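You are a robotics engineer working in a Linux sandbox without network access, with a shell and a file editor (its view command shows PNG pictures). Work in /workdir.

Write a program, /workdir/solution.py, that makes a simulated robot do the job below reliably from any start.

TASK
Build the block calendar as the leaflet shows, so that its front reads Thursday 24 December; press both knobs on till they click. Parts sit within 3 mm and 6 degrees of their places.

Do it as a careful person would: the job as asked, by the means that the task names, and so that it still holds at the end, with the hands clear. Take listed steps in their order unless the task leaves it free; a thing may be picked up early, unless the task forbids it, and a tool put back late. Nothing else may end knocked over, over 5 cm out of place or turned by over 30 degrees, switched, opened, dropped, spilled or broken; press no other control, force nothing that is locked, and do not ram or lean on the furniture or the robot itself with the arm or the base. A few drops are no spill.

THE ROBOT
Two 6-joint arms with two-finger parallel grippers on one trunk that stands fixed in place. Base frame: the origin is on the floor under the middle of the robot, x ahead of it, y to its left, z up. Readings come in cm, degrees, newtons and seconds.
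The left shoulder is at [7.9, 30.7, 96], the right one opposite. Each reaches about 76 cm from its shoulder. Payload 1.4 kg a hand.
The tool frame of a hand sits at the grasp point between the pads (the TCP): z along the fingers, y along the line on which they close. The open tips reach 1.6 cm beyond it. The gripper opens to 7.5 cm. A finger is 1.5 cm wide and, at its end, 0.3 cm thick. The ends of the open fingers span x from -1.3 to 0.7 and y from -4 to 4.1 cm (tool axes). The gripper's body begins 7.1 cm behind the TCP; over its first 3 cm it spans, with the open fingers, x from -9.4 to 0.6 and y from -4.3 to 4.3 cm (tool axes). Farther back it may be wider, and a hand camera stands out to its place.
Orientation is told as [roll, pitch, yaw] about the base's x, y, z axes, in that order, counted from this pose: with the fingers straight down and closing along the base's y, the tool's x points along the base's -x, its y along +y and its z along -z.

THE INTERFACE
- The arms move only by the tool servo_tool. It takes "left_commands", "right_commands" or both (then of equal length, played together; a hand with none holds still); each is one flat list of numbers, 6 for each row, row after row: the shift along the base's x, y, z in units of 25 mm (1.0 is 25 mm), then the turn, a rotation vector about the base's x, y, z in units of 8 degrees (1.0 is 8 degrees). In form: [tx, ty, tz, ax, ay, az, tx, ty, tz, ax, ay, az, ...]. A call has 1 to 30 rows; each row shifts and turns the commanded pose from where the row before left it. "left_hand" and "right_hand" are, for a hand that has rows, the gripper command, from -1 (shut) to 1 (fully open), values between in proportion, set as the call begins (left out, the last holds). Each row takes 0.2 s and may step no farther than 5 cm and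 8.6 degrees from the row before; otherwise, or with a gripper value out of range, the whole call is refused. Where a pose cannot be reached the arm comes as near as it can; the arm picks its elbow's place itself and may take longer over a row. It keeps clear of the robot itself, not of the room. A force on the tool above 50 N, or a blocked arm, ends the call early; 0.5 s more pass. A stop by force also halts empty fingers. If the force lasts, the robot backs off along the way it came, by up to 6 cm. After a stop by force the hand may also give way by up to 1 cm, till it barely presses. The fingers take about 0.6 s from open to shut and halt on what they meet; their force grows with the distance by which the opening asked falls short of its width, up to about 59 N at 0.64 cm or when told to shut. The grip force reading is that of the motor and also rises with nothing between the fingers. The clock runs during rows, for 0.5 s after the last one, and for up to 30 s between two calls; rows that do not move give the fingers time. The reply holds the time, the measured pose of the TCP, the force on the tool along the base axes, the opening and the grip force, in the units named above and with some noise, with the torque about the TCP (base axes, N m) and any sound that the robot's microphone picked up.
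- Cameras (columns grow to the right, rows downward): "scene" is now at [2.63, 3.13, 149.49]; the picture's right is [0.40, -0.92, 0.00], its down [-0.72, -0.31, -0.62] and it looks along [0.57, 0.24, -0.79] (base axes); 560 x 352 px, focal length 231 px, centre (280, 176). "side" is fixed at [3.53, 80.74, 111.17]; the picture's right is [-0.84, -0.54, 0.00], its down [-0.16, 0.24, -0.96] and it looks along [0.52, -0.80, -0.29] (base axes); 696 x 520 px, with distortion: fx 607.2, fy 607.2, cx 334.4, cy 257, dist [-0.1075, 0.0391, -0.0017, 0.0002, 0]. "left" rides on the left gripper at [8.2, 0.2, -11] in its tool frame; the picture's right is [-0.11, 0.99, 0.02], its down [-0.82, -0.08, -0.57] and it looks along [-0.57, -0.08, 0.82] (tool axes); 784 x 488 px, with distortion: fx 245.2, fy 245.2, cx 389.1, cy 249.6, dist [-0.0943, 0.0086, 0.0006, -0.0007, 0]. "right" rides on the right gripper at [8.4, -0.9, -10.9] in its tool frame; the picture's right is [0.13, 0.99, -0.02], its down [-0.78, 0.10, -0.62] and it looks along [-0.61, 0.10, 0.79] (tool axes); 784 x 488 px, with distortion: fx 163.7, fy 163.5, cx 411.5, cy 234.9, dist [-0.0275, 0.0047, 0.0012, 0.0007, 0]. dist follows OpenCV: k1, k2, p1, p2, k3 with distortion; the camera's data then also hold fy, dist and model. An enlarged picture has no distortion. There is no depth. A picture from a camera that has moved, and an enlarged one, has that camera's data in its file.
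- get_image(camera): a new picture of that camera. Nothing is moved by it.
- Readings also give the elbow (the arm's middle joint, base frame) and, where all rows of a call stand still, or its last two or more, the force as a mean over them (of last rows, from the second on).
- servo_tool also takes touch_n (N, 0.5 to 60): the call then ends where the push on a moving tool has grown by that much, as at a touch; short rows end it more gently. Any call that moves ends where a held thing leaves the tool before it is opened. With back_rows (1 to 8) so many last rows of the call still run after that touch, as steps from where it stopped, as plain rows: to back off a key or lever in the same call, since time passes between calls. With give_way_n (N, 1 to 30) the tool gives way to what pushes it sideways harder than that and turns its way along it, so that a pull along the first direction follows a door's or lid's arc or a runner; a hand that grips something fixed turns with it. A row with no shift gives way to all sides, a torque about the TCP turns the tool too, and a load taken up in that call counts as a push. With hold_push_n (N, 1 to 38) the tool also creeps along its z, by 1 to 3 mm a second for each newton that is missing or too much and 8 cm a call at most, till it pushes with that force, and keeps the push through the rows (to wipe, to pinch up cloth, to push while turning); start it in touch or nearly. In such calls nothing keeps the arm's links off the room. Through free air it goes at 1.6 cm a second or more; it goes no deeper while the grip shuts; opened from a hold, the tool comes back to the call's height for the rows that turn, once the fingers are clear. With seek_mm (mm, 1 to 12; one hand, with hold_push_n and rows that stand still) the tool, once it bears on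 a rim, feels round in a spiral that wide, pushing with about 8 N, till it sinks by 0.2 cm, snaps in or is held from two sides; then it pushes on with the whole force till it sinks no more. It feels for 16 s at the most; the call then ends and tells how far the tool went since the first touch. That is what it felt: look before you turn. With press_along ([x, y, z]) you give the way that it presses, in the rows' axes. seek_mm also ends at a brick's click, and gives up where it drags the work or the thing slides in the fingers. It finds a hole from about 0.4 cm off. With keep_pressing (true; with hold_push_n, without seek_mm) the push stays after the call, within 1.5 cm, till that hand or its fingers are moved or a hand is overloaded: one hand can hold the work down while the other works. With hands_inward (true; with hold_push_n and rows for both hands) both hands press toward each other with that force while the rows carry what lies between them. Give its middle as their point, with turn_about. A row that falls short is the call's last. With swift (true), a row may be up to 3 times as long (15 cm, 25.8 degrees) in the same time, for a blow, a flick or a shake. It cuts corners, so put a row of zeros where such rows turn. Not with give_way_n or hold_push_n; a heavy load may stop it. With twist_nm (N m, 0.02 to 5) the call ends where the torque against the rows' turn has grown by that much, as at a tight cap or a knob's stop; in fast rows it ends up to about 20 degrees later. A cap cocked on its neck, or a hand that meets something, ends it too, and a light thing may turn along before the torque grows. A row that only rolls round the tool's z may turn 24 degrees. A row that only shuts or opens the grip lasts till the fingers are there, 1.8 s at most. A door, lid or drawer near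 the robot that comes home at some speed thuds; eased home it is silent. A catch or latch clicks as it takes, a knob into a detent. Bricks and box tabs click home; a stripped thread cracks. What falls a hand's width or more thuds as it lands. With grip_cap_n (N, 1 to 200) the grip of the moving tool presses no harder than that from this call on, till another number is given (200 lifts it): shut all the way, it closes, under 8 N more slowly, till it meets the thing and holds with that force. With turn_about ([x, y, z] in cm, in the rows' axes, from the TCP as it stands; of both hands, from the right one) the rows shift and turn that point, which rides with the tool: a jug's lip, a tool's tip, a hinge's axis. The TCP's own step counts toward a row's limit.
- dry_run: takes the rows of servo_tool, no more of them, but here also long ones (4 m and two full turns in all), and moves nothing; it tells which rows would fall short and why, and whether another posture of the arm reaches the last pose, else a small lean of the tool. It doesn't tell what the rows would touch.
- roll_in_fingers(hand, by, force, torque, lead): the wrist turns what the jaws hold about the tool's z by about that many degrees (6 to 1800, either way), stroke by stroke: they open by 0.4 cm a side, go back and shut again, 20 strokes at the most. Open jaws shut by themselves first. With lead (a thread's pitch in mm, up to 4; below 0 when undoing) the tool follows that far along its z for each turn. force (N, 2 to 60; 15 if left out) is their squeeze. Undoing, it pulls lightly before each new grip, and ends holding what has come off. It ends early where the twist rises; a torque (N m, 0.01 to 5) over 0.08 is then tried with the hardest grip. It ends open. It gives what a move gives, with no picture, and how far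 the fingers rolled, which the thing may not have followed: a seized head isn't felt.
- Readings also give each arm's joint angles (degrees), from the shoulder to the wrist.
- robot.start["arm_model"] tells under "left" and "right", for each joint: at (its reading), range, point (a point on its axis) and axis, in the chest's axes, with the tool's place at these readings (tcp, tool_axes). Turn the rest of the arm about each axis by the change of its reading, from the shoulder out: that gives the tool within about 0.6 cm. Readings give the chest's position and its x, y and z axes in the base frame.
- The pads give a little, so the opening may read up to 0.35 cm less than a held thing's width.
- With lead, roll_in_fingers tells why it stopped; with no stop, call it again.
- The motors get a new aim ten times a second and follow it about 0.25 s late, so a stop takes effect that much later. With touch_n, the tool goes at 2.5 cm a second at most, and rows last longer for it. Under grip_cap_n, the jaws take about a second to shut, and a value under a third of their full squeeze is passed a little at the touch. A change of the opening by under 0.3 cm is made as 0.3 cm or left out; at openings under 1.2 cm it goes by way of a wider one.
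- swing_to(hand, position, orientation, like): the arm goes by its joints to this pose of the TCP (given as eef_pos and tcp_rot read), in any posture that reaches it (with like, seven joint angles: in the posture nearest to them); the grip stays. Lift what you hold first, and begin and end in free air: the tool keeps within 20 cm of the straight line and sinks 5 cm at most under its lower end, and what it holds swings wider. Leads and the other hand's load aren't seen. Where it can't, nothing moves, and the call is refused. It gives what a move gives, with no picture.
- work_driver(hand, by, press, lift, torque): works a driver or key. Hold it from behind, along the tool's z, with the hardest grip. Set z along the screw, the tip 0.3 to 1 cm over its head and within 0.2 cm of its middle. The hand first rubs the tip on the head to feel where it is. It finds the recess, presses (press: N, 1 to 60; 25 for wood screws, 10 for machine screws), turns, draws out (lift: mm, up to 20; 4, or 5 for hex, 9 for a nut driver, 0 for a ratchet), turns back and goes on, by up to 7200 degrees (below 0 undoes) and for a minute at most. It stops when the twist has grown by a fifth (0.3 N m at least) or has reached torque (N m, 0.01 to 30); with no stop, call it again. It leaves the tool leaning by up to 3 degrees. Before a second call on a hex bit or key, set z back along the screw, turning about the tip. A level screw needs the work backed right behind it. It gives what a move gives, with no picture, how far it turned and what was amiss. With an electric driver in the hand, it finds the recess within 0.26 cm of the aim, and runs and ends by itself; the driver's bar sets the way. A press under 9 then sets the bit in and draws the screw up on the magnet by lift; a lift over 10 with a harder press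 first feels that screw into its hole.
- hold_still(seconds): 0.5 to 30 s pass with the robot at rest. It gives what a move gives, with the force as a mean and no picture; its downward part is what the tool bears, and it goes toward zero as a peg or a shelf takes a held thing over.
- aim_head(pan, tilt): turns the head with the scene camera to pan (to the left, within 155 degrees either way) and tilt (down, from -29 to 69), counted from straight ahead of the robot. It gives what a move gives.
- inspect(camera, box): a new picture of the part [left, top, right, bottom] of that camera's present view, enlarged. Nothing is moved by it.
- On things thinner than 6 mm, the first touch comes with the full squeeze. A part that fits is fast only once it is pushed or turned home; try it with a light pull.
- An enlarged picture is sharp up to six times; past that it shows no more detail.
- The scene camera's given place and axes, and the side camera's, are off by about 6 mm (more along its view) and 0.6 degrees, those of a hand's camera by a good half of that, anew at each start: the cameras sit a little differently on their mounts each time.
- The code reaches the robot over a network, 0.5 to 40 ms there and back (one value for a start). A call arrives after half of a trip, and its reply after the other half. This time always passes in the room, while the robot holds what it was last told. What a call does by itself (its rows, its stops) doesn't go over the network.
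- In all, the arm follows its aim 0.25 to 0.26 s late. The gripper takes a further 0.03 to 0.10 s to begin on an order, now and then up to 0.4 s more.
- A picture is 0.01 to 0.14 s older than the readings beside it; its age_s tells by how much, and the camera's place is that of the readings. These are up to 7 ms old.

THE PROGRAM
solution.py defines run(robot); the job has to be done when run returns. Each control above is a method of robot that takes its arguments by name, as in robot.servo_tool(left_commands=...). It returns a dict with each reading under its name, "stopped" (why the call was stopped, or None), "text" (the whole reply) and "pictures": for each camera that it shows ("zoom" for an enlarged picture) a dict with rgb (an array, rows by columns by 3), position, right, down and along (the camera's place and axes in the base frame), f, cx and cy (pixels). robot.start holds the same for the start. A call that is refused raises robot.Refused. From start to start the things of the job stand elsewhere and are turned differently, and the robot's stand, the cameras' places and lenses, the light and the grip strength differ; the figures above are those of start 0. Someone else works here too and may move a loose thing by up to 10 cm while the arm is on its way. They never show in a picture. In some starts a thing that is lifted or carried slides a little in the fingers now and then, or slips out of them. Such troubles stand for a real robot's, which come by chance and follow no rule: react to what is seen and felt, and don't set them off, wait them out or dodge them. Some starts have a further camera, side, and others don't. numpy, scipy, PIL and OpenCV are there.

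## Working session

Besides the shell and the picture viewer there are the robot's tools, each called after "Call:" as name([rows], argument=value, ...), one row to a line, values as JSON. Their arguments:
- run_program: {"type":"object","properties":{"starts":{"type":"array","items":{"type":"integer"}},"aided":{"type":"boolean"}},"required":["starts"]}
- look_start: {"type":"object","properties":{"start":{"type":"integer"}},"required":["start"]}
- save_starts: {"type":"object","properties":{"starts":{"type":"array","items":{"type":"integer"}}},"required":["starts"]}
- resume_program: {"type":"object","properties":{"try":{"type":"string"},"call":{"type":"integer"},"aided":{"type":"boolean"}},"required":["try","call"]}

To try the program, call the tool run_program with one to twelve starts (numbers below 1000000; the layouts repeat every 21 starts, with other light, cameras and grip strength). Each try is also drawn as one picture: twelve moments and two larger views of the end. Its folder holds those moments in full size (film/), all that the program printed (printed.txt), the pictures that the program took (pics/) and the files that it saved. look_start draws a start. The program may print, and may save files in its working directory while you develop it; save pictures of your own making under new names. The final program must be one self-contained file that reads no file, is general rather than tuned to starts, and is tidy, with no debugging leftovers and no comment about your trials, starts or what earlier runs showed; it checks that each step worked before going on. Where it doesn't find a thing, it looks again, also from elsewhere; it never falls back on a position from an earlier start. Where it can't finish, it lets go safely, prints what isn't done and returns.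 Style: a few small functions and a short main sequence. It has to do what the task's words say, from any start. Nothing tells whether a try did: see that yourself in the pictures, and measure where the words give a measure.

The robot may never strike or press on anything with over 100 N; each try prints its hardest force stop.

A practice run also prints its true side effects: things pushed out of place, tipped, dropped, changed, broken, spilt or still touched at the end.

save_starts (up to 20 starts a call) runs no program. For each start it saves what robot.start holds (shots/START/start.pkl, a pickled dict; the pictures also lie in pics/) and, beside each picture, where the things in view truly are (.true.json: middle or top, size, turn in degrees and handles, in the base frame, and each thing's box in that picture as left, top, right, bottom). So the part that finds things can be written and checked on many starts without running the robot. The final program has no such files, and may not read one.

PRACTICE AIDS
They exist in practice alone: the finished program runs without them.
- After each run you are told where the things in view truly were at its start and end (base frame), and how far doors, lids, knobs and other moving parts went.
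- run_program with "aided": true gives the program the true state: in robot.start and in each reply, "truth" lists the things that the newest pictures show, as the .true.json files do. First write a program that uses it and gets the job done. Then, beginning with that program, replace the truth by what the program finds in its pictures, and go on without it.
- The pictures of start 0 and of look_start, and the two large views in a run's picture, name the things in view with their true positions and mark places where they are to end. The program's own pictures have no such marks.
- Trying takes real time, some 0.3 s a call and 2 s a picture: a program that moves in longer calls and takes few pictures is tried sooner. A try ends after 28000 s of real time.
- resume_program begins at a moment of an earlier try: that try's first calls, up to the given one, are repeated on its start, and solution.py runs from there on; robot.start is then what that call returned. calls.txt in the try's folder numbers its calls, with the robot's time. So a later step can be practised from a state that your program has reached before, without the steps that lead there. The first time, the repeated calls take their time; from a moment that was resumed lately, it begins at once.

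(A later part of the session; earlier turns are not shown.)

```bash
cd /workdir && ls && wc -l src/*.py && cat src/g_arm.py
```

```text
build.py
data
ed.py
exp
mont.py
pics
plot.py
runs
shots
solution.py
src
src_025
src_028
src_032
start0
tab.py
tmp
   69 src/a_geom.py
   54 src/b_kin.py
  118 src/c_shapes.py
  185 src/d_parts.py
  160 src/e_fit.py
   94 src/f_state.py
  176 src/g_arm.py
  227 src/h_bench.py
  200 src/i_survey.py
  238 src/j_plan.py
  188 src/k_act.py
  117 src/l_main.py
 1826 total
# ---------------------------------------------------------------- an arm

PARKED = rad([-80, -30, 95, 84, 90, 0])
PLAY = rad([0.15, 0.12, 0.15, 0.35, 0.35, 0.3])
FRICTION = rad([0.27, 0.8, 0.48, 0.45, 0.45, 0.37])
STIFFNESS = np.repeat([7000, 1350], 3)      # N cm to the radian
SQUEEZE = 30                                # the grip's force, in N, except for pressing
TOUCH = 3.0                                 # an upward force, in N, that friction does not feign


def friction(turns):
    """How far each joint trails its aim after turning by so much."""
    return FRICTION * np.tanh(turns / rad(0.15))


class Arm:
    """Moves one arm, and knows its hand's true pose from the readings and the believed errors."""

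    def __init__(self, robot, belief, name):
        self.robot, self.belief, self.name = robot, belief, name
        self.chain = Chain(robot.start["arm_model"][name], robot.start["chest position"])
        self.zeros = belief.add(rad([0.6, 0.7, 1.2, 2, 1.5, 2.5]))
        self.play = belief.add(PLAY)
        self.sag = belief.add(rad([1, 0.5, 0.4, 0.4]))
        self.stand = belief.add(scatter((0.9, 0.6, 0.3), (0.4, 1, 0.3)))
        self.bracket = belief.add(scatter(0.45, 0.35))
        self.q, self.held, self.snaps = self.chain.rest, None, 0
        self.note(robot.start)
        self.lens = robot.start["pictures"][name]
        self.mount = inv(self.read) @ camera_pose(self.lens)
        self.aim = self.q

    def note(self, reply):
        """Takes in the readings. The joints' play is forgotten as they travel."""
        turn = Rotation.from_euler("xyz", reply[f"{self.name}_tcp_rot"], degrees=True).as_rotvec()
        self.read = pose(reply[f"{self.name}_eef_pos"], turn) @ pose(turn=np.pi * Y)
        self.opening = reply[f"{self.name}_grip_width"]
        self.force = np.array(reply.get(f"{self.name}_mean force", reply[f"{self.name}_ft_force"]))
        before, self.q = self.q, self.chain.inverse(self.read)[0]
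        kept = np.exp(-norm(self.q - before) / rad(40))
        self.belief.rewrite(self.play, kept * np.eye(len(self.belief.x))[self.play], kept * self.belief.x[self.play])
        self.belief.loosen(self.play, PLAY * np.sqrt(1 - kept ** 2))

    def place(self, x, q=None):
        q = self.q if q is None else q
        links = self.chain.links(q)
        overhang = np.cross(Z, (links[-1] @ self.chain.tool)[:3, 2])
        load = np.array([overhang @ links[j][:3, :3] @ self.chain.axes[j] for j in (3, 4)])
        q = q + x[..., self.zeros] + x[..., self.play]
        q[..., 3:5] += x[..., self.sag][..., :2] * load + x[..., self.sag][..., 2:] * np.tanh(6 * load)
        return self.footing(x) @ self.chain.forward(q)

    def footing(self, x):
        foot = pose(self.chain.points[0])
        return moved(foot, x[..., self.stand]) @ inv(foot)

    @property
    def pose(self):
        return self.place(self.belief.x)

    def camera(self, x):
        return self.place(x) @ moved(self.mount, x[..., self.bracket])

    def solve(self, T):
        """Rough joint readings for many poses of the hand, and the room that the joints have left."""
        return self.chain.inverse(inv(self.footing(self.belief.x)) @ T, self.belief.x[self.zeros])

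    def joints(self, T):
        """The joint readings at which the hand truly has this pose."""
        aim = T
        for _ in range(4):
            q, room = self.solve(aim)
            aim = moved(aim, gap(self.place(self.belief.x, q), T))
        if room < 0:
            raise Trouble(f"the {self.name} arm does not reach")
        return q

    def send(self, aims, **options):
        """Commands these joint angles, one for each row."""
        poses = self.chain.forward(np.vstack([self.aim, aims]))
        rows = gap(poses[:-1], poses[1:]) / np.repeat([2.5, rad(8)], 3)
        pieces = 1 + np.maximum(norm(rows[:, :3]) / 1.95, norm(rows[:, 3:]) / 1.05).astype(int)
        rows = np.repeat(rows / pieces[:, None], pieces, 0)
        for first in range(0, len(rows), 30):
            options[f"{self.name}_commands"] = rows[first:first + 30].ravel().tolist()
            reply = self.robot.servo_tool(**options)
            self.note(reply)
            self.snaps += "snap" in reply["text"] or "click" in reply["text"]
            if reply["stopped"] or "out of reach" in reply["text"]:
                self.aim = self.q
                raise Trouble(reply["stopped"] or f"the {self.name} arm does not reach")
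        self.aim = aims[-1]

    def follow(self, postures, push=0.0):
        """Goes through the postures, with each joint's aim ahead of them by what its friction takes."""
        path = np.vstack([self.q, postures])
        earlier = path[np.maximum(np.arange(len(postures)) - 3, 0)]
        self.send(path[1:] + friction(path[1:] - earlier) + push * self.give())
        return self.q - earlier[-1]

    def give(self):
        """How far each joint's aim has to be ahead for the hand to bear down with 1 N."""
        levers = gap(self.chain.forward(self.q + 1e-4 * np.eye(6)), self.chain.forward(self.q))[:, 2] / 1e-4
        return levers / STIFFNESS

    def retune(self, turned):
        """After a move in free air, each joint that turned trails its aim by just its friction."""
        trust = np.clip(np.abs(turned) / rad(1.3), 0.15, 1)
        lead = trust * friction(turned) + (1 - trust) * (self.aim - self.q)
        self.aim = self.q + np.clip(lead, -1.2 * FRICTION, 1.2 * FRICTION)

    def grip(self, opening):
        self.send([self.q] * 2, grip_cap_n=SQUEEZE, **{f"{self.name}_hand": float(np.clip(opening / 3.75 - 1, -1, 1))})

    def sweep(self, postures):
        """Goes through the postures by even turns of the joints."""
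        path = []
        for a, b in zip([self.q, *postures], postures):
            poses = self.chain.forward(np.linspace(a, b, 21))
            steps = gap(poses[:-1], poses[1:])
            count = int(20 * max(norm(steps[:, :3]).max() / 3, norm(steps[:, 3:]).max() / rad(6))) + 1
            path += list(np.linspace(a, b, count + 1)[1:])
        self.retune(self.follow(path))

    def line(self, T, pace=1.0, push=0.0):
        """Goes straight to the pose, by at most so many cm a row and bearing down with so many N."""
        step = gap(self.read, self.chain.forward(self.joints(T)))
        count = int(max(norm(step[:3]) / pace, norm(step[3:]) / rad(5))) + 1
        path = moved(self.read, np.outer(np.arange(1, count + 1) / count, step))
        return self.follow(self.chain.inverse(path)[0], push)

    def glide(self, T, within=0.4, pace=1.0):
        """Goes straight to the pose and corrects itself till it is near enough, or has come down on something."""
        for _ in range(7):
            turned = self.line(T, pace)
            miss = gap(self.pose, T)
            if self.force[2] > 1.5 * TOUCH and miss[2] < 0.2:
                self.send([self.q])
                break
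            self.retune(turned)
            if norm(miss * (1, 1, 0.6, 3, 3, 3)) < within:
                break
        if norm(miss[:3]) > within + 0.6:
            raise Trouble(f"something is in the {self.name} hand's way")

    def lower(self, T):
        """Sinks toward the pose till the hand bears on something. Gives how far above the pose that is."""
        stalls, height = 0, self.pose[2, 3] - T[2, 3]
        while stalls < (2 if self.force[2] > TOUCH else 4) and height > -0.8:
            turned = self.line(above(T, height - 0.4 - 0.2 * stalls))
            sunk = height - (self.pose[2, 3] - T[2, 3])
            stalls, height = stalls + 1 if sunk < 0.12 else 0, height - sunk
            if not stalls and self.force[2] < TOUCH:
                self.retune(turned)
        self.send([self.q])
        return height

    def press(self, done):
        """Pushes straight down, harder and harder up to 40 N, till that has done its work."""
        start, give = self.q, self.give()
        for push in range(4, 58, 3):
            if done() or self.force[2] > 38:
                break
            self.send([start + push * give] * 3, grip_cap_n=200)
        self.send(np.linspace(self.aim, start, 6))

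    def balls(self, q, opening):
        """Middles and radii of balls over the hand and the forearm, with more to spare away from the fingertips."""
        links, points = self.chain.links(q), self.chain.points
        middles, radii = hand_balls(opening)
        radii = radii + 0.06 * norm(middles - (0, 0, 1.6) - middles * Y)
        forearm = apply(links[2], np.linspace(points[2], points[3], 5))
        return (np.concatenate([apply(links[-1] @ self.chain.tool, middles), forearm], -2),
                np.append(radii, np.full(5, 6.5)))
```

```bash
cd /workdir && cat src/k_act.py src/l_main.py
```

```text
# ---------------------------------------------------------------- handling

EMPTY = 0.3         # shut fingers that are nearer together than this hold nothing


def travel(bench, arm, T):
    arm.sweep(route(bench, arm, arm.joints(T)))


def park(bench, arms):
    for arm in arms:
        if np.abs(arm.q - PARKED).max() > rad(5):
            arm.sweep(route(bench, arm, PARKED))


def take_bearings(bench, arm, target):
    """Learns where the hand is from the nearest large parts other than its target."""
    camera, marks = inv(arm.camera(bench.belief.x)), {}
    for part in bench.known():
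        point = (camera @ part.pose)[:3, 3]
        if part.carrier is None and part is not target and part.shape.size.max() > 3 and norm(point) < 40:
            if unit(point)[2] > 0.7 and not bench.screen(arm, part)(point[None] / bench.scale)[0]:
                marks[part] = norm(point)
    if marks:
        bench.look(arm, sorted(marks, key=marks.get)[:3], 2.5)


def approach(bench, arm, T, target=None):
    """Brings the hand to this pose, with the other arm out of its way."""
    park(bench, [other for other in bench.arms if other is not arm])
    travel(bench, arm, T)
    take_bearings(bench, arm, target)


def confirm(bench, arm, part, thought):
    """Sees with the hand's camera that the part still lies as it was thought to."""
    if not bench.look(arm, [part], 2.5):
        recognise(bench, arm, part, [thought[:3, 3]])
    if part.T is None or norm(gap(thought, part.pose) / scatter(3.5, 25)) > 1:
        raise Trouble(f"the {part.kind.name} does not lie as it did")


def drag(bench, part):
    """Slides a part that cannot be taken to a handier place, with the shut fingertips hooked behind it."""
    arm, hook, shift = plan_drag(bench, part)
    planned, hook = part.pose, inv(part.pose) @ hook
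    top = bench.corners(part)[:, 2].max() - bench.table
    arm.grip(0)
    approach(bench, arm, above(planned @ hook, max(HOVER, top + 2)), part)
    for height in (top + 1.5, top + 0.3):
        confirm(bench, arm, part, planned)
        arm.glide(above(part.pose @ hook, height), 0.3)
    hook, part.T = part.pose @ hook, None
    short = arm.lower(above(hook, 0.8))
    arm.line(shift @ above(hook, max(short + 0.5, 0)), 0.4, TOUCH / 2)
    arm.glide(above(arm.pose, HOVER), 1)


def pick(bench, part, move):
    """Looks at the part from close by, takes it and lifts it."""
    arm = move.arm
    arm.grip(wide(move.width))
    planned = part.pose
    approach(bench, arm, above(planned @ move.grip, HOVER), part)
    for height, within in ((2, 0.3), (0, 0.2)):
        confirm(bench, arm, part, planned)
        arm.glide(above(part.pose @ move.grip, height), within)
    if bench.look(arm, [part]) and norm(gap(planned, part.pose)[3:]) < rad(25):
        arm.glide(part.pose @ move.grip, 0.15)
    arm.grip(0)
    if abs(arm.opening + 0.15 - move.width) > 0.4:
        arm.grip(wide(move.width))
        raise Trouble(f"the fingers missed the {part.kind.name}")
    hold(arm, part, move.grip)
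    lift, part.home = HOVER + (part.kind.entry if part.home else 0), None
    arm.glide(above(arm.pose, lift), 1, 0.6)
    check_hold(bench, arm)


def hold(arm, part, grip):
    """Notes that the fingers have shut on the part, which centres it and squares it between them."""
    T = inv(arm.pose) @ part.pose @ grip
    square = moved(T, np.append(-T[1, 3] * Y, np.cross(T[:3, 1], Y))) @ inv(grip)
    part.put(arm, lambda x: arm.place(x) @ square, scatter((0.12, 0.04, 0.12), (1.5, 3, 1.5)))
    arm.held = part


def check_hold(bench, arm):
    if arm.opening < EMPTY or not find_in_hand(bench, arm):
        raise Trouble(f"the {arm.held.kind.name} does not sit in the hand as it did")


def let_go(bench, arm, carrier, expected, by):
    """Opens the fingers by so much and draws them away, level if one is under the part, which should then
    come to rest at the expected pose."""
    part, rolled = arm.held, abs(arm.pose[2, 1]) > 0.5
    drop, held = inv(part.pose) @ expected, inv(arm.pose) @ part.pose
    lean = norm(gap(part.pose, expected)[3:])
    arm.grip(arm.opening + (0.7 if rolled else by))
    part.put(carrier, lambda x: arm.place(x) @ held @ drop, scatter(0.2 + lean, 2 + 15 * lean))
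    arm.held = None
    if carrier is None:
        bench.rest(part, expected)
    if rolled:
        arm.line(pose(-2.5 * unit(arm.pose[:3, 2] * (1, 1, 0)) - 0.25 * Z) @ arm.pose, 0.4)
    arm.glide(arm.pose @ pose(-2 * Z), 0.8, 0.4)
    arm.glide(above(arm.pose, HOVER - 1), 1)


def put_down(bench, arm, release, rest):
    """Sets the held part on the table and sees that it lies there."""
    part = arm.held
    approach(bench, arm, holding_at(arm, above(release, HOVER)))
    find_in_hand(bench, arm)
    release, rest = bench.grounded(part, release), bench.grounded(part, rest)
    arm.glide(holding_at(arm, above(release, 0.8)), 0.3)
    arm.lower(holding_at(arm, release))
    let_go(bench, arm, None, rest, 1.4)
    if part.kind.symmetry > 2 or not bench.look(arm, [part], 2.5):
        recognise(bench, arm, part, [rest[:3, 3]])


def offset(bench, part, T):
    """How far the part's lower corners are from where they would be at this pose, sideways."""
    corners = part.shape.corners
    low = corners[:, 2] < corners[:, 2].min() + 0.1
    return norm((bench.corners(part) - bench.corners(part, T))[low, :2]).max()


def nearest_side(part, T, reference):
    """Of the poses that look the same as T, the one that is turned least from the reference."""
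    sides = T @ spins(part.kind.symmetry if part.kind.symmetry < 3 else 720)
    return sides[norm(gap(reference, sides)[:, 3:]).argmin()]


def seat(bench, arm, home):
    """Brings the held part over its place, lines it up by sight and lowers it in."""
    part, kind = arm.held, arm.held.kind
    sides = spins(kind.symmetry)
    tools = holding_at(arm, pose(np.outer((0, kind.entry), Z))[:, None] @ seat_pose(bench, kind, home) @ sides)
    side = sides[strain(bench, Space(bench, bench.built()), tools, arm.opening)[bench.arms.index(arm)].max(0).argmin()]

    def goal(height):
        return above(seat_pose(bench, kind, home) @ side, height)

    entry = kind.entry * bench.scale
    top = max(bench.corners(other)[:, 2].max() for other in bench.built())
    clear = max(top - bench.corners(part, goal(0))[:, 2].min(), entry) + 2.5
    travel(bench, arm, holding_at(arm, goal(clear)))
    line_up(bench, arm, lambda: goal(entry + 1.2), 0.3)
    snaps = arm.snaps
    for _ in range(5):
        line_up(bench, arm, lambda: goal(entry + 0.3), 0.09)
        short = arm.lower(holding_at(arm, goal(0)))
        if kind.clicks and short < 0.7:
            arm.press(lambda: arm.snaps > snaps)
        if arm.snaps > snaps if kind.clicks else short + offset(bench, part, goal(0)) / 2 < 0.25:
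            break
        arm.glide(holding_at(arm, goal(entry + 0.5)), 0.3, 0.5)
    else:
        raise Trouble(f"the {kind.name} does not go home")
    part.home = home
    let_go(bench, arm, bench.plinth, home_pose(bench, home) @ side, 0.5 if kind.home_lean else 0.9)
    if part not in bench.look(arm, bench.built(), 1) and not kind.clicks:
        park(bench, [arm])
        if not bench.look(bench.head, [part]):
            part.T = None


def line_up(bench, arm, goal, within):
    """Moves the held part till the hand's camera sees it at its goal above the calendar."""
    part = arm.held
    for _ in range(5):
        seen = bench.look(arm, [part, *bench.built()], 1)
        if part not in seen or len(seen) < 2:
            raise Trouble(f"the {part.kind.name} and its place are not both in sight")
        if offset(bench, part, goal()) < 1.4 * within and abs(gap(part.pose, goal())[2]) < 0.15 + within:
            return
        arm.glide(holding_at(arm, goal()), within, 0.6)


def in_place(bench, part):
    if part not in bench.built() or part.home is None:
        return False
    miss = gap(part.pose, nearest_side(part, home_pose(bench, part.home), part.pose))
    return part.kind.clicks or (norm(miss[:3] * (1, 1, 0.6)) < 0.27 and norm(miss[3:]) < rad(5.5))


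# ---------------------------------------------------------------- the job

def survey(bench):
    """Checks the known parts from above, looks for the missing ones and maps the other things."""
    park(bench, bench.arms)
    if bench.built() and not bench.look(bench.head, bench.built()):
        bench.plinth.T = None
    for part in bench.known():
        if part not in bench.built() and not bench.look(bench.head, [part]):
            part.T = None
    top = overview(bench)
    missing = sorted((part for part in bench.things if part.T is None), key=lambda part: -part.shape.size.prod())
    if any([recognise(bench, bench.head, part, top.candidates(part.kind)) for part in missing]):
        top = overview(bench)
    bench.clutter = map_clutter(bench, top)
    bench.bare = top.top & (bench.clutter == 0)
    return top


def peer(bench, point):
    """Brings a hand's camera over the point. Gives that arm."""
    tools = tools_at(point, 7)
    a, tool = least(strain(bench, Space(bench), tools, 6.0), "no hand can look there")
    bench.arms[a].grip(7.5)
    approach(bench, bench.arms[a], tools[tool])
    return bench.arms[a]


def locate(bench, part):
    """Surveys the table. A knob's ends are told apart from close by, and a missing part is sought from the hands."""
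    bare = survey(bench).bare
    if part.T is not None and part.kind.symmetry > 2 and part.carrier is None:
        recognise(bench, peer(bench, part.pose[:3, 3]), part, [part.pose[:3, 3]], 2)
    lookouts = [above(other.pose, 8)[:3, 3] + 8 * X for other in bench.built()[:1]]
    lookouts += [np.array([x, y, bench.table + 8]) for x, y in ((28, 18), (28, -18), (46, 32), (46, -32))]
    for point in lookouts:
        if part.T is None:
            with contextlib.suppress(Trouble):
                arm = peer(bench, point)
                recognise(bench, arm, part, hidden_candidates(bench, arm, part.kind, bare))
    if part.T is None or bench.plinth.T is None:
        raise Trouble(f"the {(part if part.T is None else bench.plinth).kind.name} is nowhere to be seen")


def handle(bench, part):
    """Takes the part one move further. Tells whether it is where it belongs."""
    taken = [other.home for other in bench.built() if other is not part]
    home = next((home for home in part.kind.homes if home not in taken), None)
    move = plan_part(bench, part, home) if home else plan_plinth(bench)
    if move is None:
        drag(bench, part)
        return False
    if move.arm:
        pick(bench, part, move)
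        if move.release is None:
            seat(bench, move.arm, home)
        else:
            put_down(bench, move.arm, move.release, move.rest)
    return in_place(bench, part) if home else part.T is not None


def free_hands(bench):
    """Lifts the hands clear and puts down what they still hold."""
    for arm in bench.arms:
        arm.note(bench.robot.hold_still(seconds=1))
        if arm.held:
            arm.grip(0)
        if arm.held and arm.opening < EMPTY:
            arm.held.T = arm.held.carrier = arm.held = None
        if arm.pose[2, 3] < bench.table + 14:
            with contextlib.suppress(Trouble):
                arm.glide(above(arm.pose, HOVER), 2)
        if arm.held:
            rest = plan_setting_aside(bench, arm)
            put_down(bench, arm, rest, rest)


def install(bench, part):
    """Finds the part and moves it on till it is in its place."""
    for moves in range(8):
        if not moves or part.T is None:
            locate(bench, part)
        done = in_place(bench, part) or handle(bench, part)
        bench.remember()
        if done:
            return
    raise Trouble(f"the {part.kind.name} does not get to its place")


def clear_view(bench):
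    """Draws the arms up and swings them aside."""
    for arm in bench.arms:
        arm.sweep([np.append(arm.q[0], PARKED[1:]), PARKED])


def persist(bench, step, *arguments):
    """Takes the step, and takes it afresh with empty hands whenever it fails. Tells whether it has worked."""
    for bench.setbacks in range(8):
        try:
            free_hands(bench)
            step(bench, *arguments)
            return True
        except (Trouble, bench.robot.Refused) as trouble:
            print(f"Setback: {trouble}")
            bench.doubt()
    return False


def run(robot):
    bench = Bench(robot)
    persist(bench, clear_view)
    for part in bench.parts:
        if not persist(bench, install, part):
            break
    persist(bench, survey)
    undone = [part.kind.name for part in bench.parts[1:] if not in_place(bench, part)]
    print(f"Not done: {', '.join(undone)}." if undone else "The calendar reads Thursday 24 December.")
```

```bash
cd /workdir && cat src/a_geom.py src/d_parts.py src/f_state.py src/h_bench.py
```

```text
import collections
import contextlib
import dataclasses
import functools
import itertools

import cv2
import numpy as np
from scipy import ndimage
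from scipy.linalg import block_diag
from scipy.spatial import ConvexHull, KDTree
from scipy.spatial.transform import Rotation

X, Y, Z = np.eye(3)
rad = np.radians


# ---------------------------------------------------------------- poses (4 x 4, in cm and radians)

def pose(shift=(0, 0, 0), turn=(0, 0, 0)):
    """Poses from shifts and rotation vectors; both may be stacks."""
    shift, turn = np.broadcast_arrays(np.asarray(shift, float), np.asarray(turn, float))
    out = np.zeros(shift.shape[:-1] + (4, 4))
    out[..., :3, :3] = Rotation.from_rotvec(turn.reshape(-1, 3).copy()).as_matrix().reshape(shift.shape + (3,))
    out[..., :3, 3] = shift
    out[..., 3, 3] = 1
    return out


inv = np.linalg.inv


def apply(T, points):
    return points @ np.swapaxes(T[..., :3, :3], -1, -2) + T[..., None, :3, 3]


def gap(a, b):
    """Shift and rotation vector, in the outer axes, that take pose a to pose b."""
    turn = Rotation.from_matrix(b[..., :3, :3] @ np.swapaxes(a[..., :3, :3], -1, -2)).as_rotvec()
    return np.concatenate([b[..., :3, 3] - a[..., :3, 3], turn], -1)


def moved(T, step):
    """The inverse of gap: pose T, shifted and turned about its own origin."""
    step = np.asarray(step, float)
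    out = pose(turn=step[..., 3:]) @ T
    out[..., :3, 3] = T[..., :3, 3] + step[..., :3]
    return out


def above(T, height):
    return pose(np.multiply.outer(height, Z)) @ T


def norm(v):
    return np.linalg.norm(v, axis=-1)


def unit(v):
    return v / np.maximum(norm(v), 1e-9)[..., None]


def dot(a, b):
    return (a * b).sum(-1)


def angle(a, b, axis):
    """Signed angle from a to b about the axis."""
    return np.arctan2(dot(np.cross(a, b), axis), dot(a, b) - dot(a, axis) * dot(b, axis))
# ---------------------------------------------------------------- the kit, at its nominal size
# A part's axes are those of the finished calendar: x to the reader's right, y to the back, z up.

POST_X, ROW_Y = 5.43, 1.41
UPRIGHT, FACE_DOWN, UPSIDE_DOWN, FACE_UP = ROLLS = pose(turn=np.outer(range(4), X) * np.pi / 2)
ON_END = pose(turn=np.outer((-1, 1), Y) * np.pi / 2)
SIDES = np.concatenate([ROLLS, ON_END])


def spins(count):
    return pose(turn=np.outer(range(count), Z) * 2 * np.pi / count)


def plinth_shape():
    shape = Shape([box(14.04, (-1.24, 4.06), 2.58), box(14.04, (-4.06, -1.24), (-1.29, -0.52))])
    shape.pocket((-POST_X, ROW_Y, 1.29), 1.28, 3.26)
    shape.pocket((POST_X, ROW_Y, 1.29), 1.28, 3.26)
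    shape.pocket((0, ROW_Y, 1.29), 8.93, 4.68)
    shape.pocket((0, -2.73, -0.52), 8.82, 2.22)
    return shape


def post_shape():
    pin = turned((0.4, 1.2), (0.4, 3.82), (0.24, 3.98))
    return Shape([box(1.4, 4.2, (-2.55, 1.76)), box(1, 3, (-3.96, -2.55))], 0.11, [pin])


def rail_shape():
    ridges = [box(8.4, (y - 0.155, y + 0.155), (0.465, 0.725)) for y in (-1.28, 1.28)]
    shape = Shape([box(13.64, 4.2, (-0.725, 0.465)), *ridges])
    for x in (-POST_X, POST_X):
        shape.hole((x, 0, 0.465), 0.48, Z)
        shape.hole((x, 0, -0.725), 0.48, -Z)
    return shape


def knob_shape():
    shape = Shape(rounded=[turned((0.72, -1.04), (0.85, -0.58), (0.82, 0.46), (0.49, 0.88), (0.01, 1.06))])
    shape.hole((0, 0, -0.94), 0.43, -Z, 32)
    return shape


def holder_shape():
    shape = Shape([box(11.1, 5.3, 2.06)])
    for x in (-2.78, 2.78):
        shape.pocket((x, 0, 1.03), 1.28, 3.26)
    return shape


# The print on the faces as bitmaps: 16 rows of 16 for a figure, 8 rows of 96 for a word.
GLYPHS = {
    "0": "018007e00e700e700e701e781e781e781e781e781e780e700e700e7007e00000",
    "1": "008003c00fc00bc003c003c003c003c003c003c003c003c003c003c007e00ff0",
    "2": "01000fe00870087000780070007000e000e001c0030006000c001ff81ff80000",
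    "3": "00000fe008f008700070007000e003c001f0007000780038107818701fe00000",
    "4": "0070007000f001f001f00370067004700c7018701ff81ff81ff8007000700070",
    "5": "0fe00ff00ff008000800080008000fe00070007800380038187818701fe00780",
    "6": "00c003f006300e100e001e001fc01ff01c701c781c381e380e380e7007e00000",
    "7": "08001ff81ff0183010300060006000c000c001c0018003800300070006000000",
    "8": "000007e00e700e701e780e700e7007e00e701e701c381c381c380e700ff00000",
    "DECEMBER":
        "0000000000000000000000001fe1ee1fc7f9e0f3d8fd1fc00e39c0380700f1f39c701c700e39c4700720b973dc721c70"
        "0e39cc7007309e738e721fc00e39c13827088c718e709ce01fe1ee0fc7d9c0f3fc7b9e38000000000000000000000000",
    "FRIDAY":
        "006f83cc01e1e400783e1c00001c11e3c1c1c780781e1800001c01e1c1c1c1c09c0f3000001c41e3c1c1c1c19e07e000"
        "001f41ff01c1c1c3cf03c000001c01e781c1c1c20703c000001c01e1c1c1c3840383c000003c00e0e3c3dc0c02c1c000",
    "NOVEMBER":
        "0000000000000000000000001e0c773e1ffcf03ffc7f1fe00789c38e11847878c6380e300dc9c1c621c85cb8cc380e30"
        "0cf9c1c741f84f38e73f0ee00439c383c1824638c3300e700e107f0183fc6219f63f0f38000000000000000000000000",
    "OCTOBER":
        "0000000000000000000000000f3c1c37ff8e387bc7fc7fc01c0e781038bc1c71c70078e01c0e700038381e7f879078e0"
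        "1c0e700038381e79e7907f801c0e7810383c1c70e70079c00f1c1c30780e3879e7fe78f0000000000000000000000000",
    "SATURDAY":
        "0000000000000000000000000cc0e13f9e19e61fe01c1c30180170181c18c30e383e0e201f0138181c18c30e1c270740"
        "03c238181c18ee0e1c7f838010641c180c10c70e1883838018cc0e3c07f1e39e7181c380000000000000000000000000",
    "SEPTEMBER":
        "0000000000000000000000000f9fe7e7fefe381cfe3f8fe0189c273c62e03c3ce7384e701f1e873860e43e5cfe390e70"
        "03dc87e060e4379ce3390fe010dc270060e1331ce3b84e701f1fe700f0ff303cfe3fce38000000000000000000000000",
    "SUNDAY":
        "00fe3e0ef819f3000e07838001821c0c3e1870f01f03830003c01c0c3f1870703781c60001fc1c0427d870782380fc00"
        "003f1c0421f870787fc0780000071c0c20f8707081e0700003060e18203870e180e0700001f803e07800f301c1818c00",
    "THURSDAY":
        "0000000000000000000000001dedc3de1dee0ec7b00e1e301185c38e08e398071c160e2001c1e78e08e71f870e2707c0"
        "01c1c38e08ee03e70c6f838001c1c38e18e710671c41c38003c1e7c7e0f3bf8ff881ebc0000000000000000000000000",
}
FACES = np.array([(X, Z), (X, Y), (-X, Z), (X, -Y), (Y, Z), (-Y, Z)])       # the right and the up of each face's print

Lettering = collections.namedtuple("Lettering", "points normals turns inks")


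def lettered(size, ink, words):
    """A block with light (1) or dark (-1) print on its front, top, back, bottom, right and left."""
    shape, words = Shape([box(*size)], 0.105), words.split()
    rows, columns, height, width = (16, 16, 3.2, 3.2) if words[0].isdigit() else (8, 96, 1.2, 7.6)
    v, u = np.meshgrid(height * (0.5 - (np.arange(rows) + 0.5) / rows),
                       width * ((np.arange(columns) + 0.5) / columns - 0.5), indexing="ij")
    normals = np.cross(FACES[:len(words), 0], FACES[:len(words), 1])
    points = np.stack([u, v], -1) @ FACES[:len(words), None] + normals[:, None, None] * size / 2
    bits = np.unpackbits(np.frombuffer(bytes.fromhex("".join(GLYPHS[word] for word in words)), np.uint8))
    turns = np.array([T for T in (spins(4)[:, None] @ SIDES).reshape(-1, 4, 4) if np.allclose(abs(T[:3, :3]) @ size, size)])
    inks = ink * np.float32(bits)[KDTree(points.reshape(-1, 3)).query(apply(inv(turns)[:, None, None], points))[1]]
    shape.lettering = Lettering(points, normals, turns, ndimage.gaussian_filter(inks, (0, 0, 0.6, 0.8)))
    return shape


@dataclasses.dataclass
class Kind:
    name: str
    shape: Shape
    colour: tuple               # how much redder, bluer and brighter than the table it is, as logarithms
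    grips: list                 # the line on which the fingers close, the point between them, the width, the risk
    depth: float                # how far beyond the TCP that point is held
    rests: np.ndarray           # how it may be put on the table
    homes: tuple = ()           # its places on the plinth
    entry: float = 0.0          # how far above its place it meets the parts that guide it
    symmetry: int = 1           # how many turns about z look the same
    leans: tuple = ()           # turns out of a rest (axis times degrees) from which it drops back into it
    tumbles: tuple = ()         # further turns in which it may lie after a fall
    home_lean: float = 0.0      # a forward lean at its place that keeps the rear finger off the cubes
    clicks: bool = False


def kit():
    """The kinds of parts in the leaflet's order."""
    middle = np.zeros(3)
    cube = dict(grips=[(axis, middle, 4.2, 0) for axis in (Y, X, Z)], depth=2.1, rests=SIDES,
                leans=[degrees * axis for axis in (X, Y) for degrees in (15, 27)])
    bar = dict(grips=[(axis, x * X, 2.0, abs(x) / 5) for axis in (Y, Z) for x in (0, -2.8, 2.8)], depth=1.85,
               rests=ROLLS, leans=[28 * X], entry=0.3)
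    post = [(Y, 0.6 * Z, 4.2, 0), (X, 0.6 * Z, 1.4, 0)] + [(axis, 3.1 * Z, 0.8, 1.5) for axis in circle(12)[:6]]
    rail = [(Y, (x, 0, 0.08), 4.2, abs(x) / 5) for x in (0, -5, 5)] + [(Z, (x, 0, -0.13), 1.19, 2) for x in (-5.5, 5.5)]
    knob = [(Y, middle, 1.67, 0), (Z, middle, 2.1, 0)]
    knob += [(unit(2 * Y + Z), -0.1 * Z, 2.03, 5), (unit(Y + 2 * Z), -0.1 * Z, 2.25, 5)]
    return [
        Kind("plinth", plinth_shape(), (0.27, -0.17, -0.9),
             [(Y, (x, ROW_Y, 0.6), 5.3, abs(x) / 5) for x in (0, -3, 3)], 1.0, ROLLS[:1]),
        Kind("post", post_shape(), (0.2, -0.31, -0.4), post, 1.0, np.array([UPRIGHT, *ON_END]),
             [(-POST_X, ROW_Y, 3.84), (POST_X, ROW_Y, 3.84)], entry=1.4, symmetry=2, tumbles=[90 * X]),
        Kind("red cube", lettered((4.2, 4.2, 4.2), 1, "2 0 7 1 8 6"), (0.95, 0.14, -1.1),
             homes=[(-2.17, ROW_Y, 3.1)], entry=0.3, **cube),
        Kind("green cube", lettered((4.2, 4.2, 4.2), 1, "4 3 1 0 2 5"), (-0.5, -0.2, -0.6),
             homes=[(2.17, ROW_Y, 3.1)], entry=4.2, **cube),
        Kind("weekday bar", lettered((8.44, 2, 2), -1, "THURSDAY FRIDAY SATURDAY SUNDAY"), (0, 0, -0.1),
             homes=[(0, -2.72, 0.2)], home_lean=12, **bar),
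        Kind("rail", rail_shape(), (0.3, -0.15, -0.9), rail, 1.25, np.array([UPRIGHT, UPSIDE_DOWN, *ON_END]),
             [(0, ROW_Y, 6.32)], entry=2.2, symmetry=2, tumbles=[90 * X]),
        Kind("knob", knob_shape(), (0.9, 0.14, -1.1), knob, 1.2, np.array([UPRIGHT, *ON_END, FACE_UP, FACE_DOWN]),
             [(-POST_X, ROW_Y, 7.83), (POST_X, ROW_Y, 7.83)], entry=1.0, symmetry=24, leans=[8 * Y, 15 * Y],
             tumbles=[128 * X, 159 * X], clicks=True),
        Kind("month bar", lettered((8.44, 2, 2), 1, "DECEMBER SEPTEMBER OCTOBER NOVEMBER"), (-0.2, 0.33, -0.7),
             homes=[(0, ROW_Y, 7.79)], **bar),
    ]


def holder():
    """It lies among the parts, but does not belong to the calendar."""
    return Kind("post holder", holder_shape(), (-0.24, 0.02, -0.2), [], 0, ROLLS)


# ---------------------------------------------------------------- the hand, in tool axes

# Sections of a finger from its tip back: z, the x of its slanted edge, its thickness.
FINGER = [(1.6, -0.46, 0.29), (0.26, -1.62, 0.52), (-1.2, -2.9, 0.79), (-3, -4.8, 1.5), (-4.3, -6.6, 2.0),
          (-5.4, -9.4, 2.45), (-6.7, -9.4, 2.45)]


def finger(sections, side, opening, count=2):
    return [(x, side * (opening / 2 + y), z)
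            for z, back, thick in sections for x in np.linspace(back, 0.65, count) for y in (0, thick)]


def hand_solids(opening):
    """The two fingertips, then the rest of the hand."""
    fingers = [Solid(finger(sections, side, opening)) for sections in (FINGER[:3], FINGER[2:]) for side in (-1, 1)]
    return fingers + [box((-9.4, 0.7), max(8.6, opening + 5), (-8.8, -6)), box((-7.5, -1.4), 6, (-30, -8.8))]


def hand_balls(opening):
    """Middles and radii of balls that cover the hand and its camera."""
    balls = [(*point, 0) for side in (-1, 1) for point in finger(FINGER, side, opening, 3)]
    balls += [(x, y, -7.4, 1.3) for x in (-7.6, -4, -0.5) for y in (-3, 0, 3)]
    balls += [(-4.4, 0, -11, 4), (-4.4, 0, -16.6, 6.5), (1.5, 0, -12, 0.8), (5, 0, -12, 0.8), (8.4, 0, -11.6, 2)]
    return np.array(balls)[:, :3], np.array(balls)[:, 3]


# ---------------------------------------------------------------- what is known of the robot and the parts

class Trouble(Exception):
    """A step has not worked; the caller looks afresh and tries again."""


def scatter(shift, turn):
    """Standard deviations of a pose, from cm and degrees."""
    return np.append(np.broadcast_to(shift, 3), rad(np.broadcast_to(turn, 3)))


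class Belief:
    """A Kalman filter over all that is uncertain: the arms' errors, the cameras, the table and the parts."""

    def __init__(self):
        self.x, self.spread = np.zeros(0), np.zeros((0, 0))

    def add(self, deviations, values=0.0):
        slot = slice(len(self.x), len(self.x) + len(deviations))
        self.x = np.append(self.x, np.broadcast_to(values, len(deviations)))
        self.spread = np.pad(self.spread, (0, len(deviations)))
        self.loosen(slot, deviations)
        return slot

    def loosen(self, slot, deviations):
        self.spread[slot, slot] += np.diag(np.square(deviations))

    def rewrite(self, slot, rates, values):
        """Gives the slot new values that depend on the old state by these rates."""
        change = np.eye(len(self.x))
        change[slot], self.x[slot] = rates, values
        self.spread = change @ self.spread @ change.T

    def linear(self, place):
        """The pose that a function of the state gives, and its rates of change."""
        poses = place(self.x + 1e-5 * np.eye(len(self.x) + 1, len(self.x), -1))
        return poses[0], gap(poses[0], poses[1:]).T / 1e-5

    def weigh(self, rates, information, pull):
        """What a measured pose would change: the state, its spread, and how surprising that is."""
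        shared = self.spread @ rates.T
        gain = inv(np.eye(6) + information @ rates @ shared)
        step = shared @ gain @ pull
        return step, shared @ gain @ information @ shared.T, gain @ pull @ rates @ step

    def learn(self, rates, information, pull):
        step, shrink, _ = self.weigh(rates, information, pull)
        self.x, self.spread = self.x + step, self.spread - (shrink + shrink.T) / 2


class Part:
    """One part. It rides on a hand, on the plinth or on nothing; T is None while its place is unknown."""

    def __init__(self, belief, kind):
        self.belief, self.kind, self.shape = belief, kind, kind.shape
        self.slot = belief.add(np.zeros(6))
        self.bulk = belief.add([0.05 / self.shape.size.max()])
        self.T = self.carrier = self.home = None

    def place(self, x):
        T = moved(self.T, x[..., self.slot])
        return T if self.carrier is None else self.carrier.place(x) @ T

    @property
    def pose(self):
        return self.place(self.belief.x)

    def put(self, carrier, place, deviations):
        """From now on it rides on the carrier, at about this place (a function of the state)."""
        T, rates = self.belief.linear(place if carrier is None else lambda x: inv(carrier.place(x)) @ place(x))
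        self.T, self.carrier = T, carrier
        self.belief.rewrite(self.slot, rates, 0)
        self.belief.loosen(self.slot, deviations)

    def upset(self):
        """How far it may have moved unnoticed."""
        if isinstance(self.carrier, Arm):
            return scatter((0.35, 0.05, 0.35), (1.5, 7, 1.5))
        return scatter(0.15, 3) if self.carrier else scatter((0.3, 0.3, 0), (0, 0, 4))


class Head:
    """The scene camera."""

    name = "scene"

    def __init__(self, belief, picture):
        self.lens, self.T = picture, camera_pose(picture)
        self.slot = belief.add(scatter(0.6, 0.6))

    def camera(self, x):
        return moved(self.T, x[..., self.slot])


# ---------------------------------------------------------------- the bench: looking at things

CORNER, CELL, GRID = np.array([0.0, -84.0]), 0.4, (230, 420)     # the map of the table
TALLEST = 30        # no thing on the table is taken to be higher
MATCH = 0.55        # the share of its lines that must show for a part to count as seen again
SURE_MATCH = 0.73   # and for it to count as found
LEGIBLE = 0.5       # how well a print must agree to count as read


class Bench:
    """The robot, the table and the parts."""

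    def __init__(self, robot):
        self.robot, self.belief = robot, Belief()
        self.sizes = self.belief.add([1.5, 0.05], [robot.start["chest position"][2] - 22, 0.98])
        self.arms = [Arm(robot, self.belief, name) for name in ("left", "right")]
        robot.aim_head(pan=0, tilt=58)
        robot.hold_still(seconds=0.5)
        self.head = Head(self.belief, robot.get_image(camera="scene")["pictures"]["scene"])
        self.parts = [Part(self.belief, kind) for kind in kit() for _ in kind.homes or [None]]
        self.plinth, self.things = self.parts[0], [*self.parts, Part(self.belief, holder())]
        self.clutter, self.bare = np.zeros(GRID), np.zeros(GRID, bool)
        self.memories, self.setbacks = [], 0
        for arm in self.arms:
            self.look_at_fingers(arm)
        self.remember()

    @property
    def table(self):
        return self.belief.x[self.sizes][0]

    @property
    def scale(self):
        return self.belief.x[self.sizes][1]

    def whim(self, shape):
        """Costs by chance, so that a plan that keeps failing is not chosen for ever."""
        return max(self.setbacks - 1, 0) * np.random.default_rng(self.setbacks).exponential(2, shape)

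    def known(self):
        return [part for part in self.things if part.T is not None
                and (part.carrier is not self.plinth or self.plinth.T is not None)]

    def built(self):
        return [part for part in self.known() if self.plinth in (part, part.carrier)]

    def sized(self, T):
        """The map from a shape's nominal cm to the room, for a part at this pose."""
        return T @ np.diag([self.scale] * 3 + [1])

    def corners(self, part, T=None):
        return apply(self.sized(part.pose if T is None else T), part.shape.corners)

    def grounded(self, part, T):
        """The pose raised or lowered till the part touches the table."""
        return pose((self.table - self.corners(part, T)[..., 2].min(-1))[..., None] * Z) @ T

    def rest(self, part, T):
        """Notes that the part lies on the table the way that this pose is turned."""
        up = unit(T[2, :3] * (np.abs(T[2, :3]) > 0.2))
        height = -(part.shape.corners @ up).min()
        now, rates = self.belief.linear(lambda x: pose(-(x[..., self.sizes] @ (1, height))[..., None] * Z) @ part.place(x))
        tilt = rad(4 if part.kind.symmetry > 2 else 0.1)
        information = np.diag([0, 0, 0.01 ** -2, tilt ** -2, tilt ** -2, 0])
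        miss = np.append(-now[:3, 3], np.cross(now[:3, :3] @ up, Z))
        self.belief.learn(rates, information, information @ miss)

    def suppose(self, eye, part, T):
        """Takes the part to lie on the table about where the eye would see this pose."""
        seen = inv(eye.camera(self.belief.x)) @ T
        part.put(None, lambda x: eye.camera(x) @ seen, scatter(0.3 + part.shape.size.max() / 30, (10, 10, 8)))
        part.home = None
        self.belief.spread[part.slot, part.slot][:3, :3] += np.outer(*[T[:3, 3] - eye.camera(self.belief.x)[:3, 3]] * 2)
        self.rest(part, T)

    def remember(self):
        """Keeps what is now known of the table, the arms and the cameras."""
        rig = slice(self.plinth.slot.start)
        self.memories.append((self.belief.x[rig].copy(), self.belief.spread[rig, rig].copy()))

    def doubt(self):
        """Goes back to what was last kept, since a wrong sighting may have spoilt what has been learnt since."""
        belief, count = self.belief, self.plinth.slot.start
        seen = {part: inv(self.head.camera(belief.x)) @ part.pose for part in self.known() if part.carrier is None}
        belief.x[:count], spread = self.memories.pop() if len(self.memories) > 1 else self.memories[0]
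        belief.spread = block_diag(spread, belief.spread[count:, count:])
        for part, T in seen.items():
            self.suppose(self.head, part, self.head.camera(belief.x) @ T)

    def overlaps(self, part):
        """Whether the part's middle lies in another part."""
        return any(other.shape.distance(apply(inv(self.sized(other.pose)), part.pose[None, :3, 3]))[0] < 0.2
                   for other in self.known() if other is not part and other.carrier is None)

    def snap(self, eye, points, finest=50):
        """An enlarged picture of these points, with at most so many pixels to the cm."""
        lens, points = eye.lens, apply(inv(eye.camera(self.belief.x)), points)
        size = np.array(lens["rgb"].shape[1::-1])
        matrix = np.array([[lens["f"], 0, lens["cx"]], [0, lens.get("fy", lens["f"]), lens["cy"]], [0, 0, 1]])
        rays = np.clip(points / np.maximum(points[:, 2:], 1), -1.5, 1.5)
        pixels = cv2.projectPoints(rays, np.zeros(3), np.zeros(3), matrix, np.array(lens.get("dist", [0] * 5), float))[0]
        low, high = pixels[:, 0].min(0), pixels[:, 0].max(0)
        zoom = min(*(size / (high - low + 1)), finest * np.median(points[:, 2]) / lens["f"])
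        half = size / np.clip(zoom, 1.2, 6) / 2
        middle = np.clip((low + high) / 2, half, size - half)
        reply = self.robot.inspect(camera=eye.name, box=np.append(middle - half, middle + half).tolist())
        return View(reply["pictures"]["zoom"])

    def screen(self, eye, part):
        """A test of which points, given in the camera's axes and nominal cm, other things hide."""
        camera = self.sized(eye.camera(self.belief.x))
        covers = [(self.sized(other.pose), other.shape.solids, 0.0) for other in self.known() if other is not part]
        covers += [(arm.pose, hand_solids(arm.opening), 0.08) for arm in self.arms]
        covers = [(inv(T) @ camera, solids, margin) for T, solids, margin in covers]
        return lambda points: np.any([solid.hides(apply(T, points), T[:3, 3], margin)
                                      for T, solids, margin in covers for solid in solids], axis=0)

    def sighting(self, eye, part):
        """The part's pose in the camera's axes and nominal cm, with its rates."""
        def place(x):
            T = inv(eye.camera(x)) @ part.place(x)
            T[..., :3, 3] /= x[..., self.sizes][..., 1:] + x[..., part.bulk]
            return T
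        return self.belief.linear(place)

    def fit(self, eye, view, part):
        """The part's best pose in the view near where it is thought to be, or None if it is out of sight."""
        prior, rates = self.sighting(eye, part)
        upset = rates[:, part.slot] * part.upset()
        spread = rates @ self.belief.spread @ rates.T + upset @ upset.T + np.diag(scatter(0.05, 0.3) ** 2)
        fit = fit_shape(view, part.shape, prior, spread, self.screen(eye, part))
        return fit if fit and fit.share > 0.15 else None

    def measure(self, eye, view, part):
        """Learns from the view where the part is and which faces it shows. Tells whether it was there."""
        fit, (prior, rates) = self.fit(eye, view, part), self.sighting(eye, part)
        if fit is None:
            return False
        across = np.cross(unit(prior[:3, 3]), np.vstack([gap(prior, fit.T), rates.T])[:, :3])
        leeway = norm(across[0]) + np.sqrt(np.trace(across[1:].T @ self.belief.spread @ across[1:]))
        if fit.match < np.interp(leeway, (0.4, 1, 4), (MATCH, SURE_MATCH, SURE_MATCH + 0.1)):
            return False
        evidence = weigh_fit(fit, prior, view, part.shape)
        if self.belief.weigh(rates, *evidence)[2] > 20:
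            self.belief.loosen(part.slot, part.upset())
        if self.belief.weigh(rates, *evidence)[2] > 60:
            return False
        self.belief.learn(rates, *evidence)
        if part.shape.lettering:
            scores = read_print(view, part.shape.lettering, fit.T, self.screen(eye, part))
            if scores.max() > max(scores[0] + 0.2, LEGIBLE):
                part.T = part.T @ part.shape.lettering.turns[scores.argmax()]
        return True

    def look(self, eye, parts, border=1.5):
        """Takes one picture of the parts and measures them. Gives those that it found."""
        if eye in self.arms:
            self.belief.loosen(eye.play, 0.3 * PLAY)
        points = np.concatenate([self.corners(part) for part in parts])
        view = self.snap(eye, np.concatenate([points + border * way for way in (X, Y, Z, -X, -Y, -Z)]))
        for part in parts:
            if part.carrier is not self.plinth:
                self.belief.loosen(part.slot, 0.04 * part.upset())
        return [part for part in sorted(parts, key=lambda part: -part.shape.size.max()) if self.measure(eye, view, part)]

    def look_at_fingers(self, arm):
        """Learns how the hand's camera sits from where it sees the fingertips."""
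        solids = hand_solids(arm.opening)
        tips = Shape(rounded=solids[:2])
        view = self.snap(arm, apply(arm.pose, 1.4 * tips.corners))
        prior, rates = self.belief.linear(lambda x: inv(arm.camera(x)) @ arm.place(x))
        fit = fit_shape(view, tips, prior, np.diag(scatter(0.5, 0.35) ** 2), lambda p: apply(inv(prior), p)[:, 2] < -0.6)
        if fit is not None and fit.match > MATCH:
            self.belief.learn(rates, *weigh_fit(fit, prior, view, tips))

    def heights(self, without=()):
        """The map of how high things stand on the table."""
        heights = self.clutter.copy()
        for part in self.known():
            if part not in without and part.carrier not in self.arms:
                for solid in part.shape.solids:
                    corners = apply(self.sized(part.pose), solid.corners)
                    heights = np.maximum(heights, footprint(corners) * (corners[:, 2].max() - self.table))
        chest = footprint(box((0, 15.8), 92, 0.1).corners)
        return np.maximum(heights, chest * (self.arms[0].chain.points[1, 2] - 6.5 - self.table))


def place_of(cells):
    return CORNER + (cells + 0.5) * CELL


def footprint(points):
    cells = cv2.convexHull(np.int32(((points[:, :2] - CORNER) / CELL - 0.5)[:, ::-1] * 16))
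    return cv2.fillConvexPoly(np.zeros(GRID, np.uint8), cells, 1, shift=4)


def weigh_fit(fit, prior, view, shape):
    """A fit's information and pull on the prior pose, less for what blur and a rough model can feign."""
    blur = 0.4 * norm(fit.T[:3, 3]) / view.f + (0.02 if shape.size.max() < 3 else 0.004 + 0.1 * shape.bevel)
    depth = np.append(fit.T[:3, 3], (0, 0, 0)) * 2 * blur / shape.size.max()
    floor = np.diag(np.repeat([blur, 3 * blur / shape.size.max()], 3) ** 2) + np.outer(depth, depth)
    soften = inv(np.eye(6) + fit.information @ floor)
    return soften @ fit.information, soften @ (fit.information @ gap(prior, fit.T) + fit.pull)


class Space:
    """How far places above the table are from the things on it."""

    def __init__(self, bench, without=()):
        self.table, heights = bench.table, bench.heights(without)
        flat = np.array([cv2.distanceTransform(np.uint8(heights <= level * CELL), cv2.DIST_L2, 5) for level in range(100)])
        flat = np.minimum(flat, 30) ** 2
        squares = flat.copy()
        for up in range(1, 30):
            np.minimum(squares[up:], flat[:-up] + up ** 2, out=squares[up:])
        self.field = (np.sqrt(squares) - 0.5) * CELL

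    def distance(self, points):
        cells = ((points - np.append(CORNER, self.table)) / CELL).astype(np.int32)
        x, y, z = (np.clip(cells[..., k], 0, count - 1) for k, count in enumerate((*GRID, len(self.field))))
        return self.field[z, x, y]

    def clearance(self, arm, q, opening):
        middles, radii = arm.balls(q, opening)
        return (self.distance(middles) - radii).min(-1)
```

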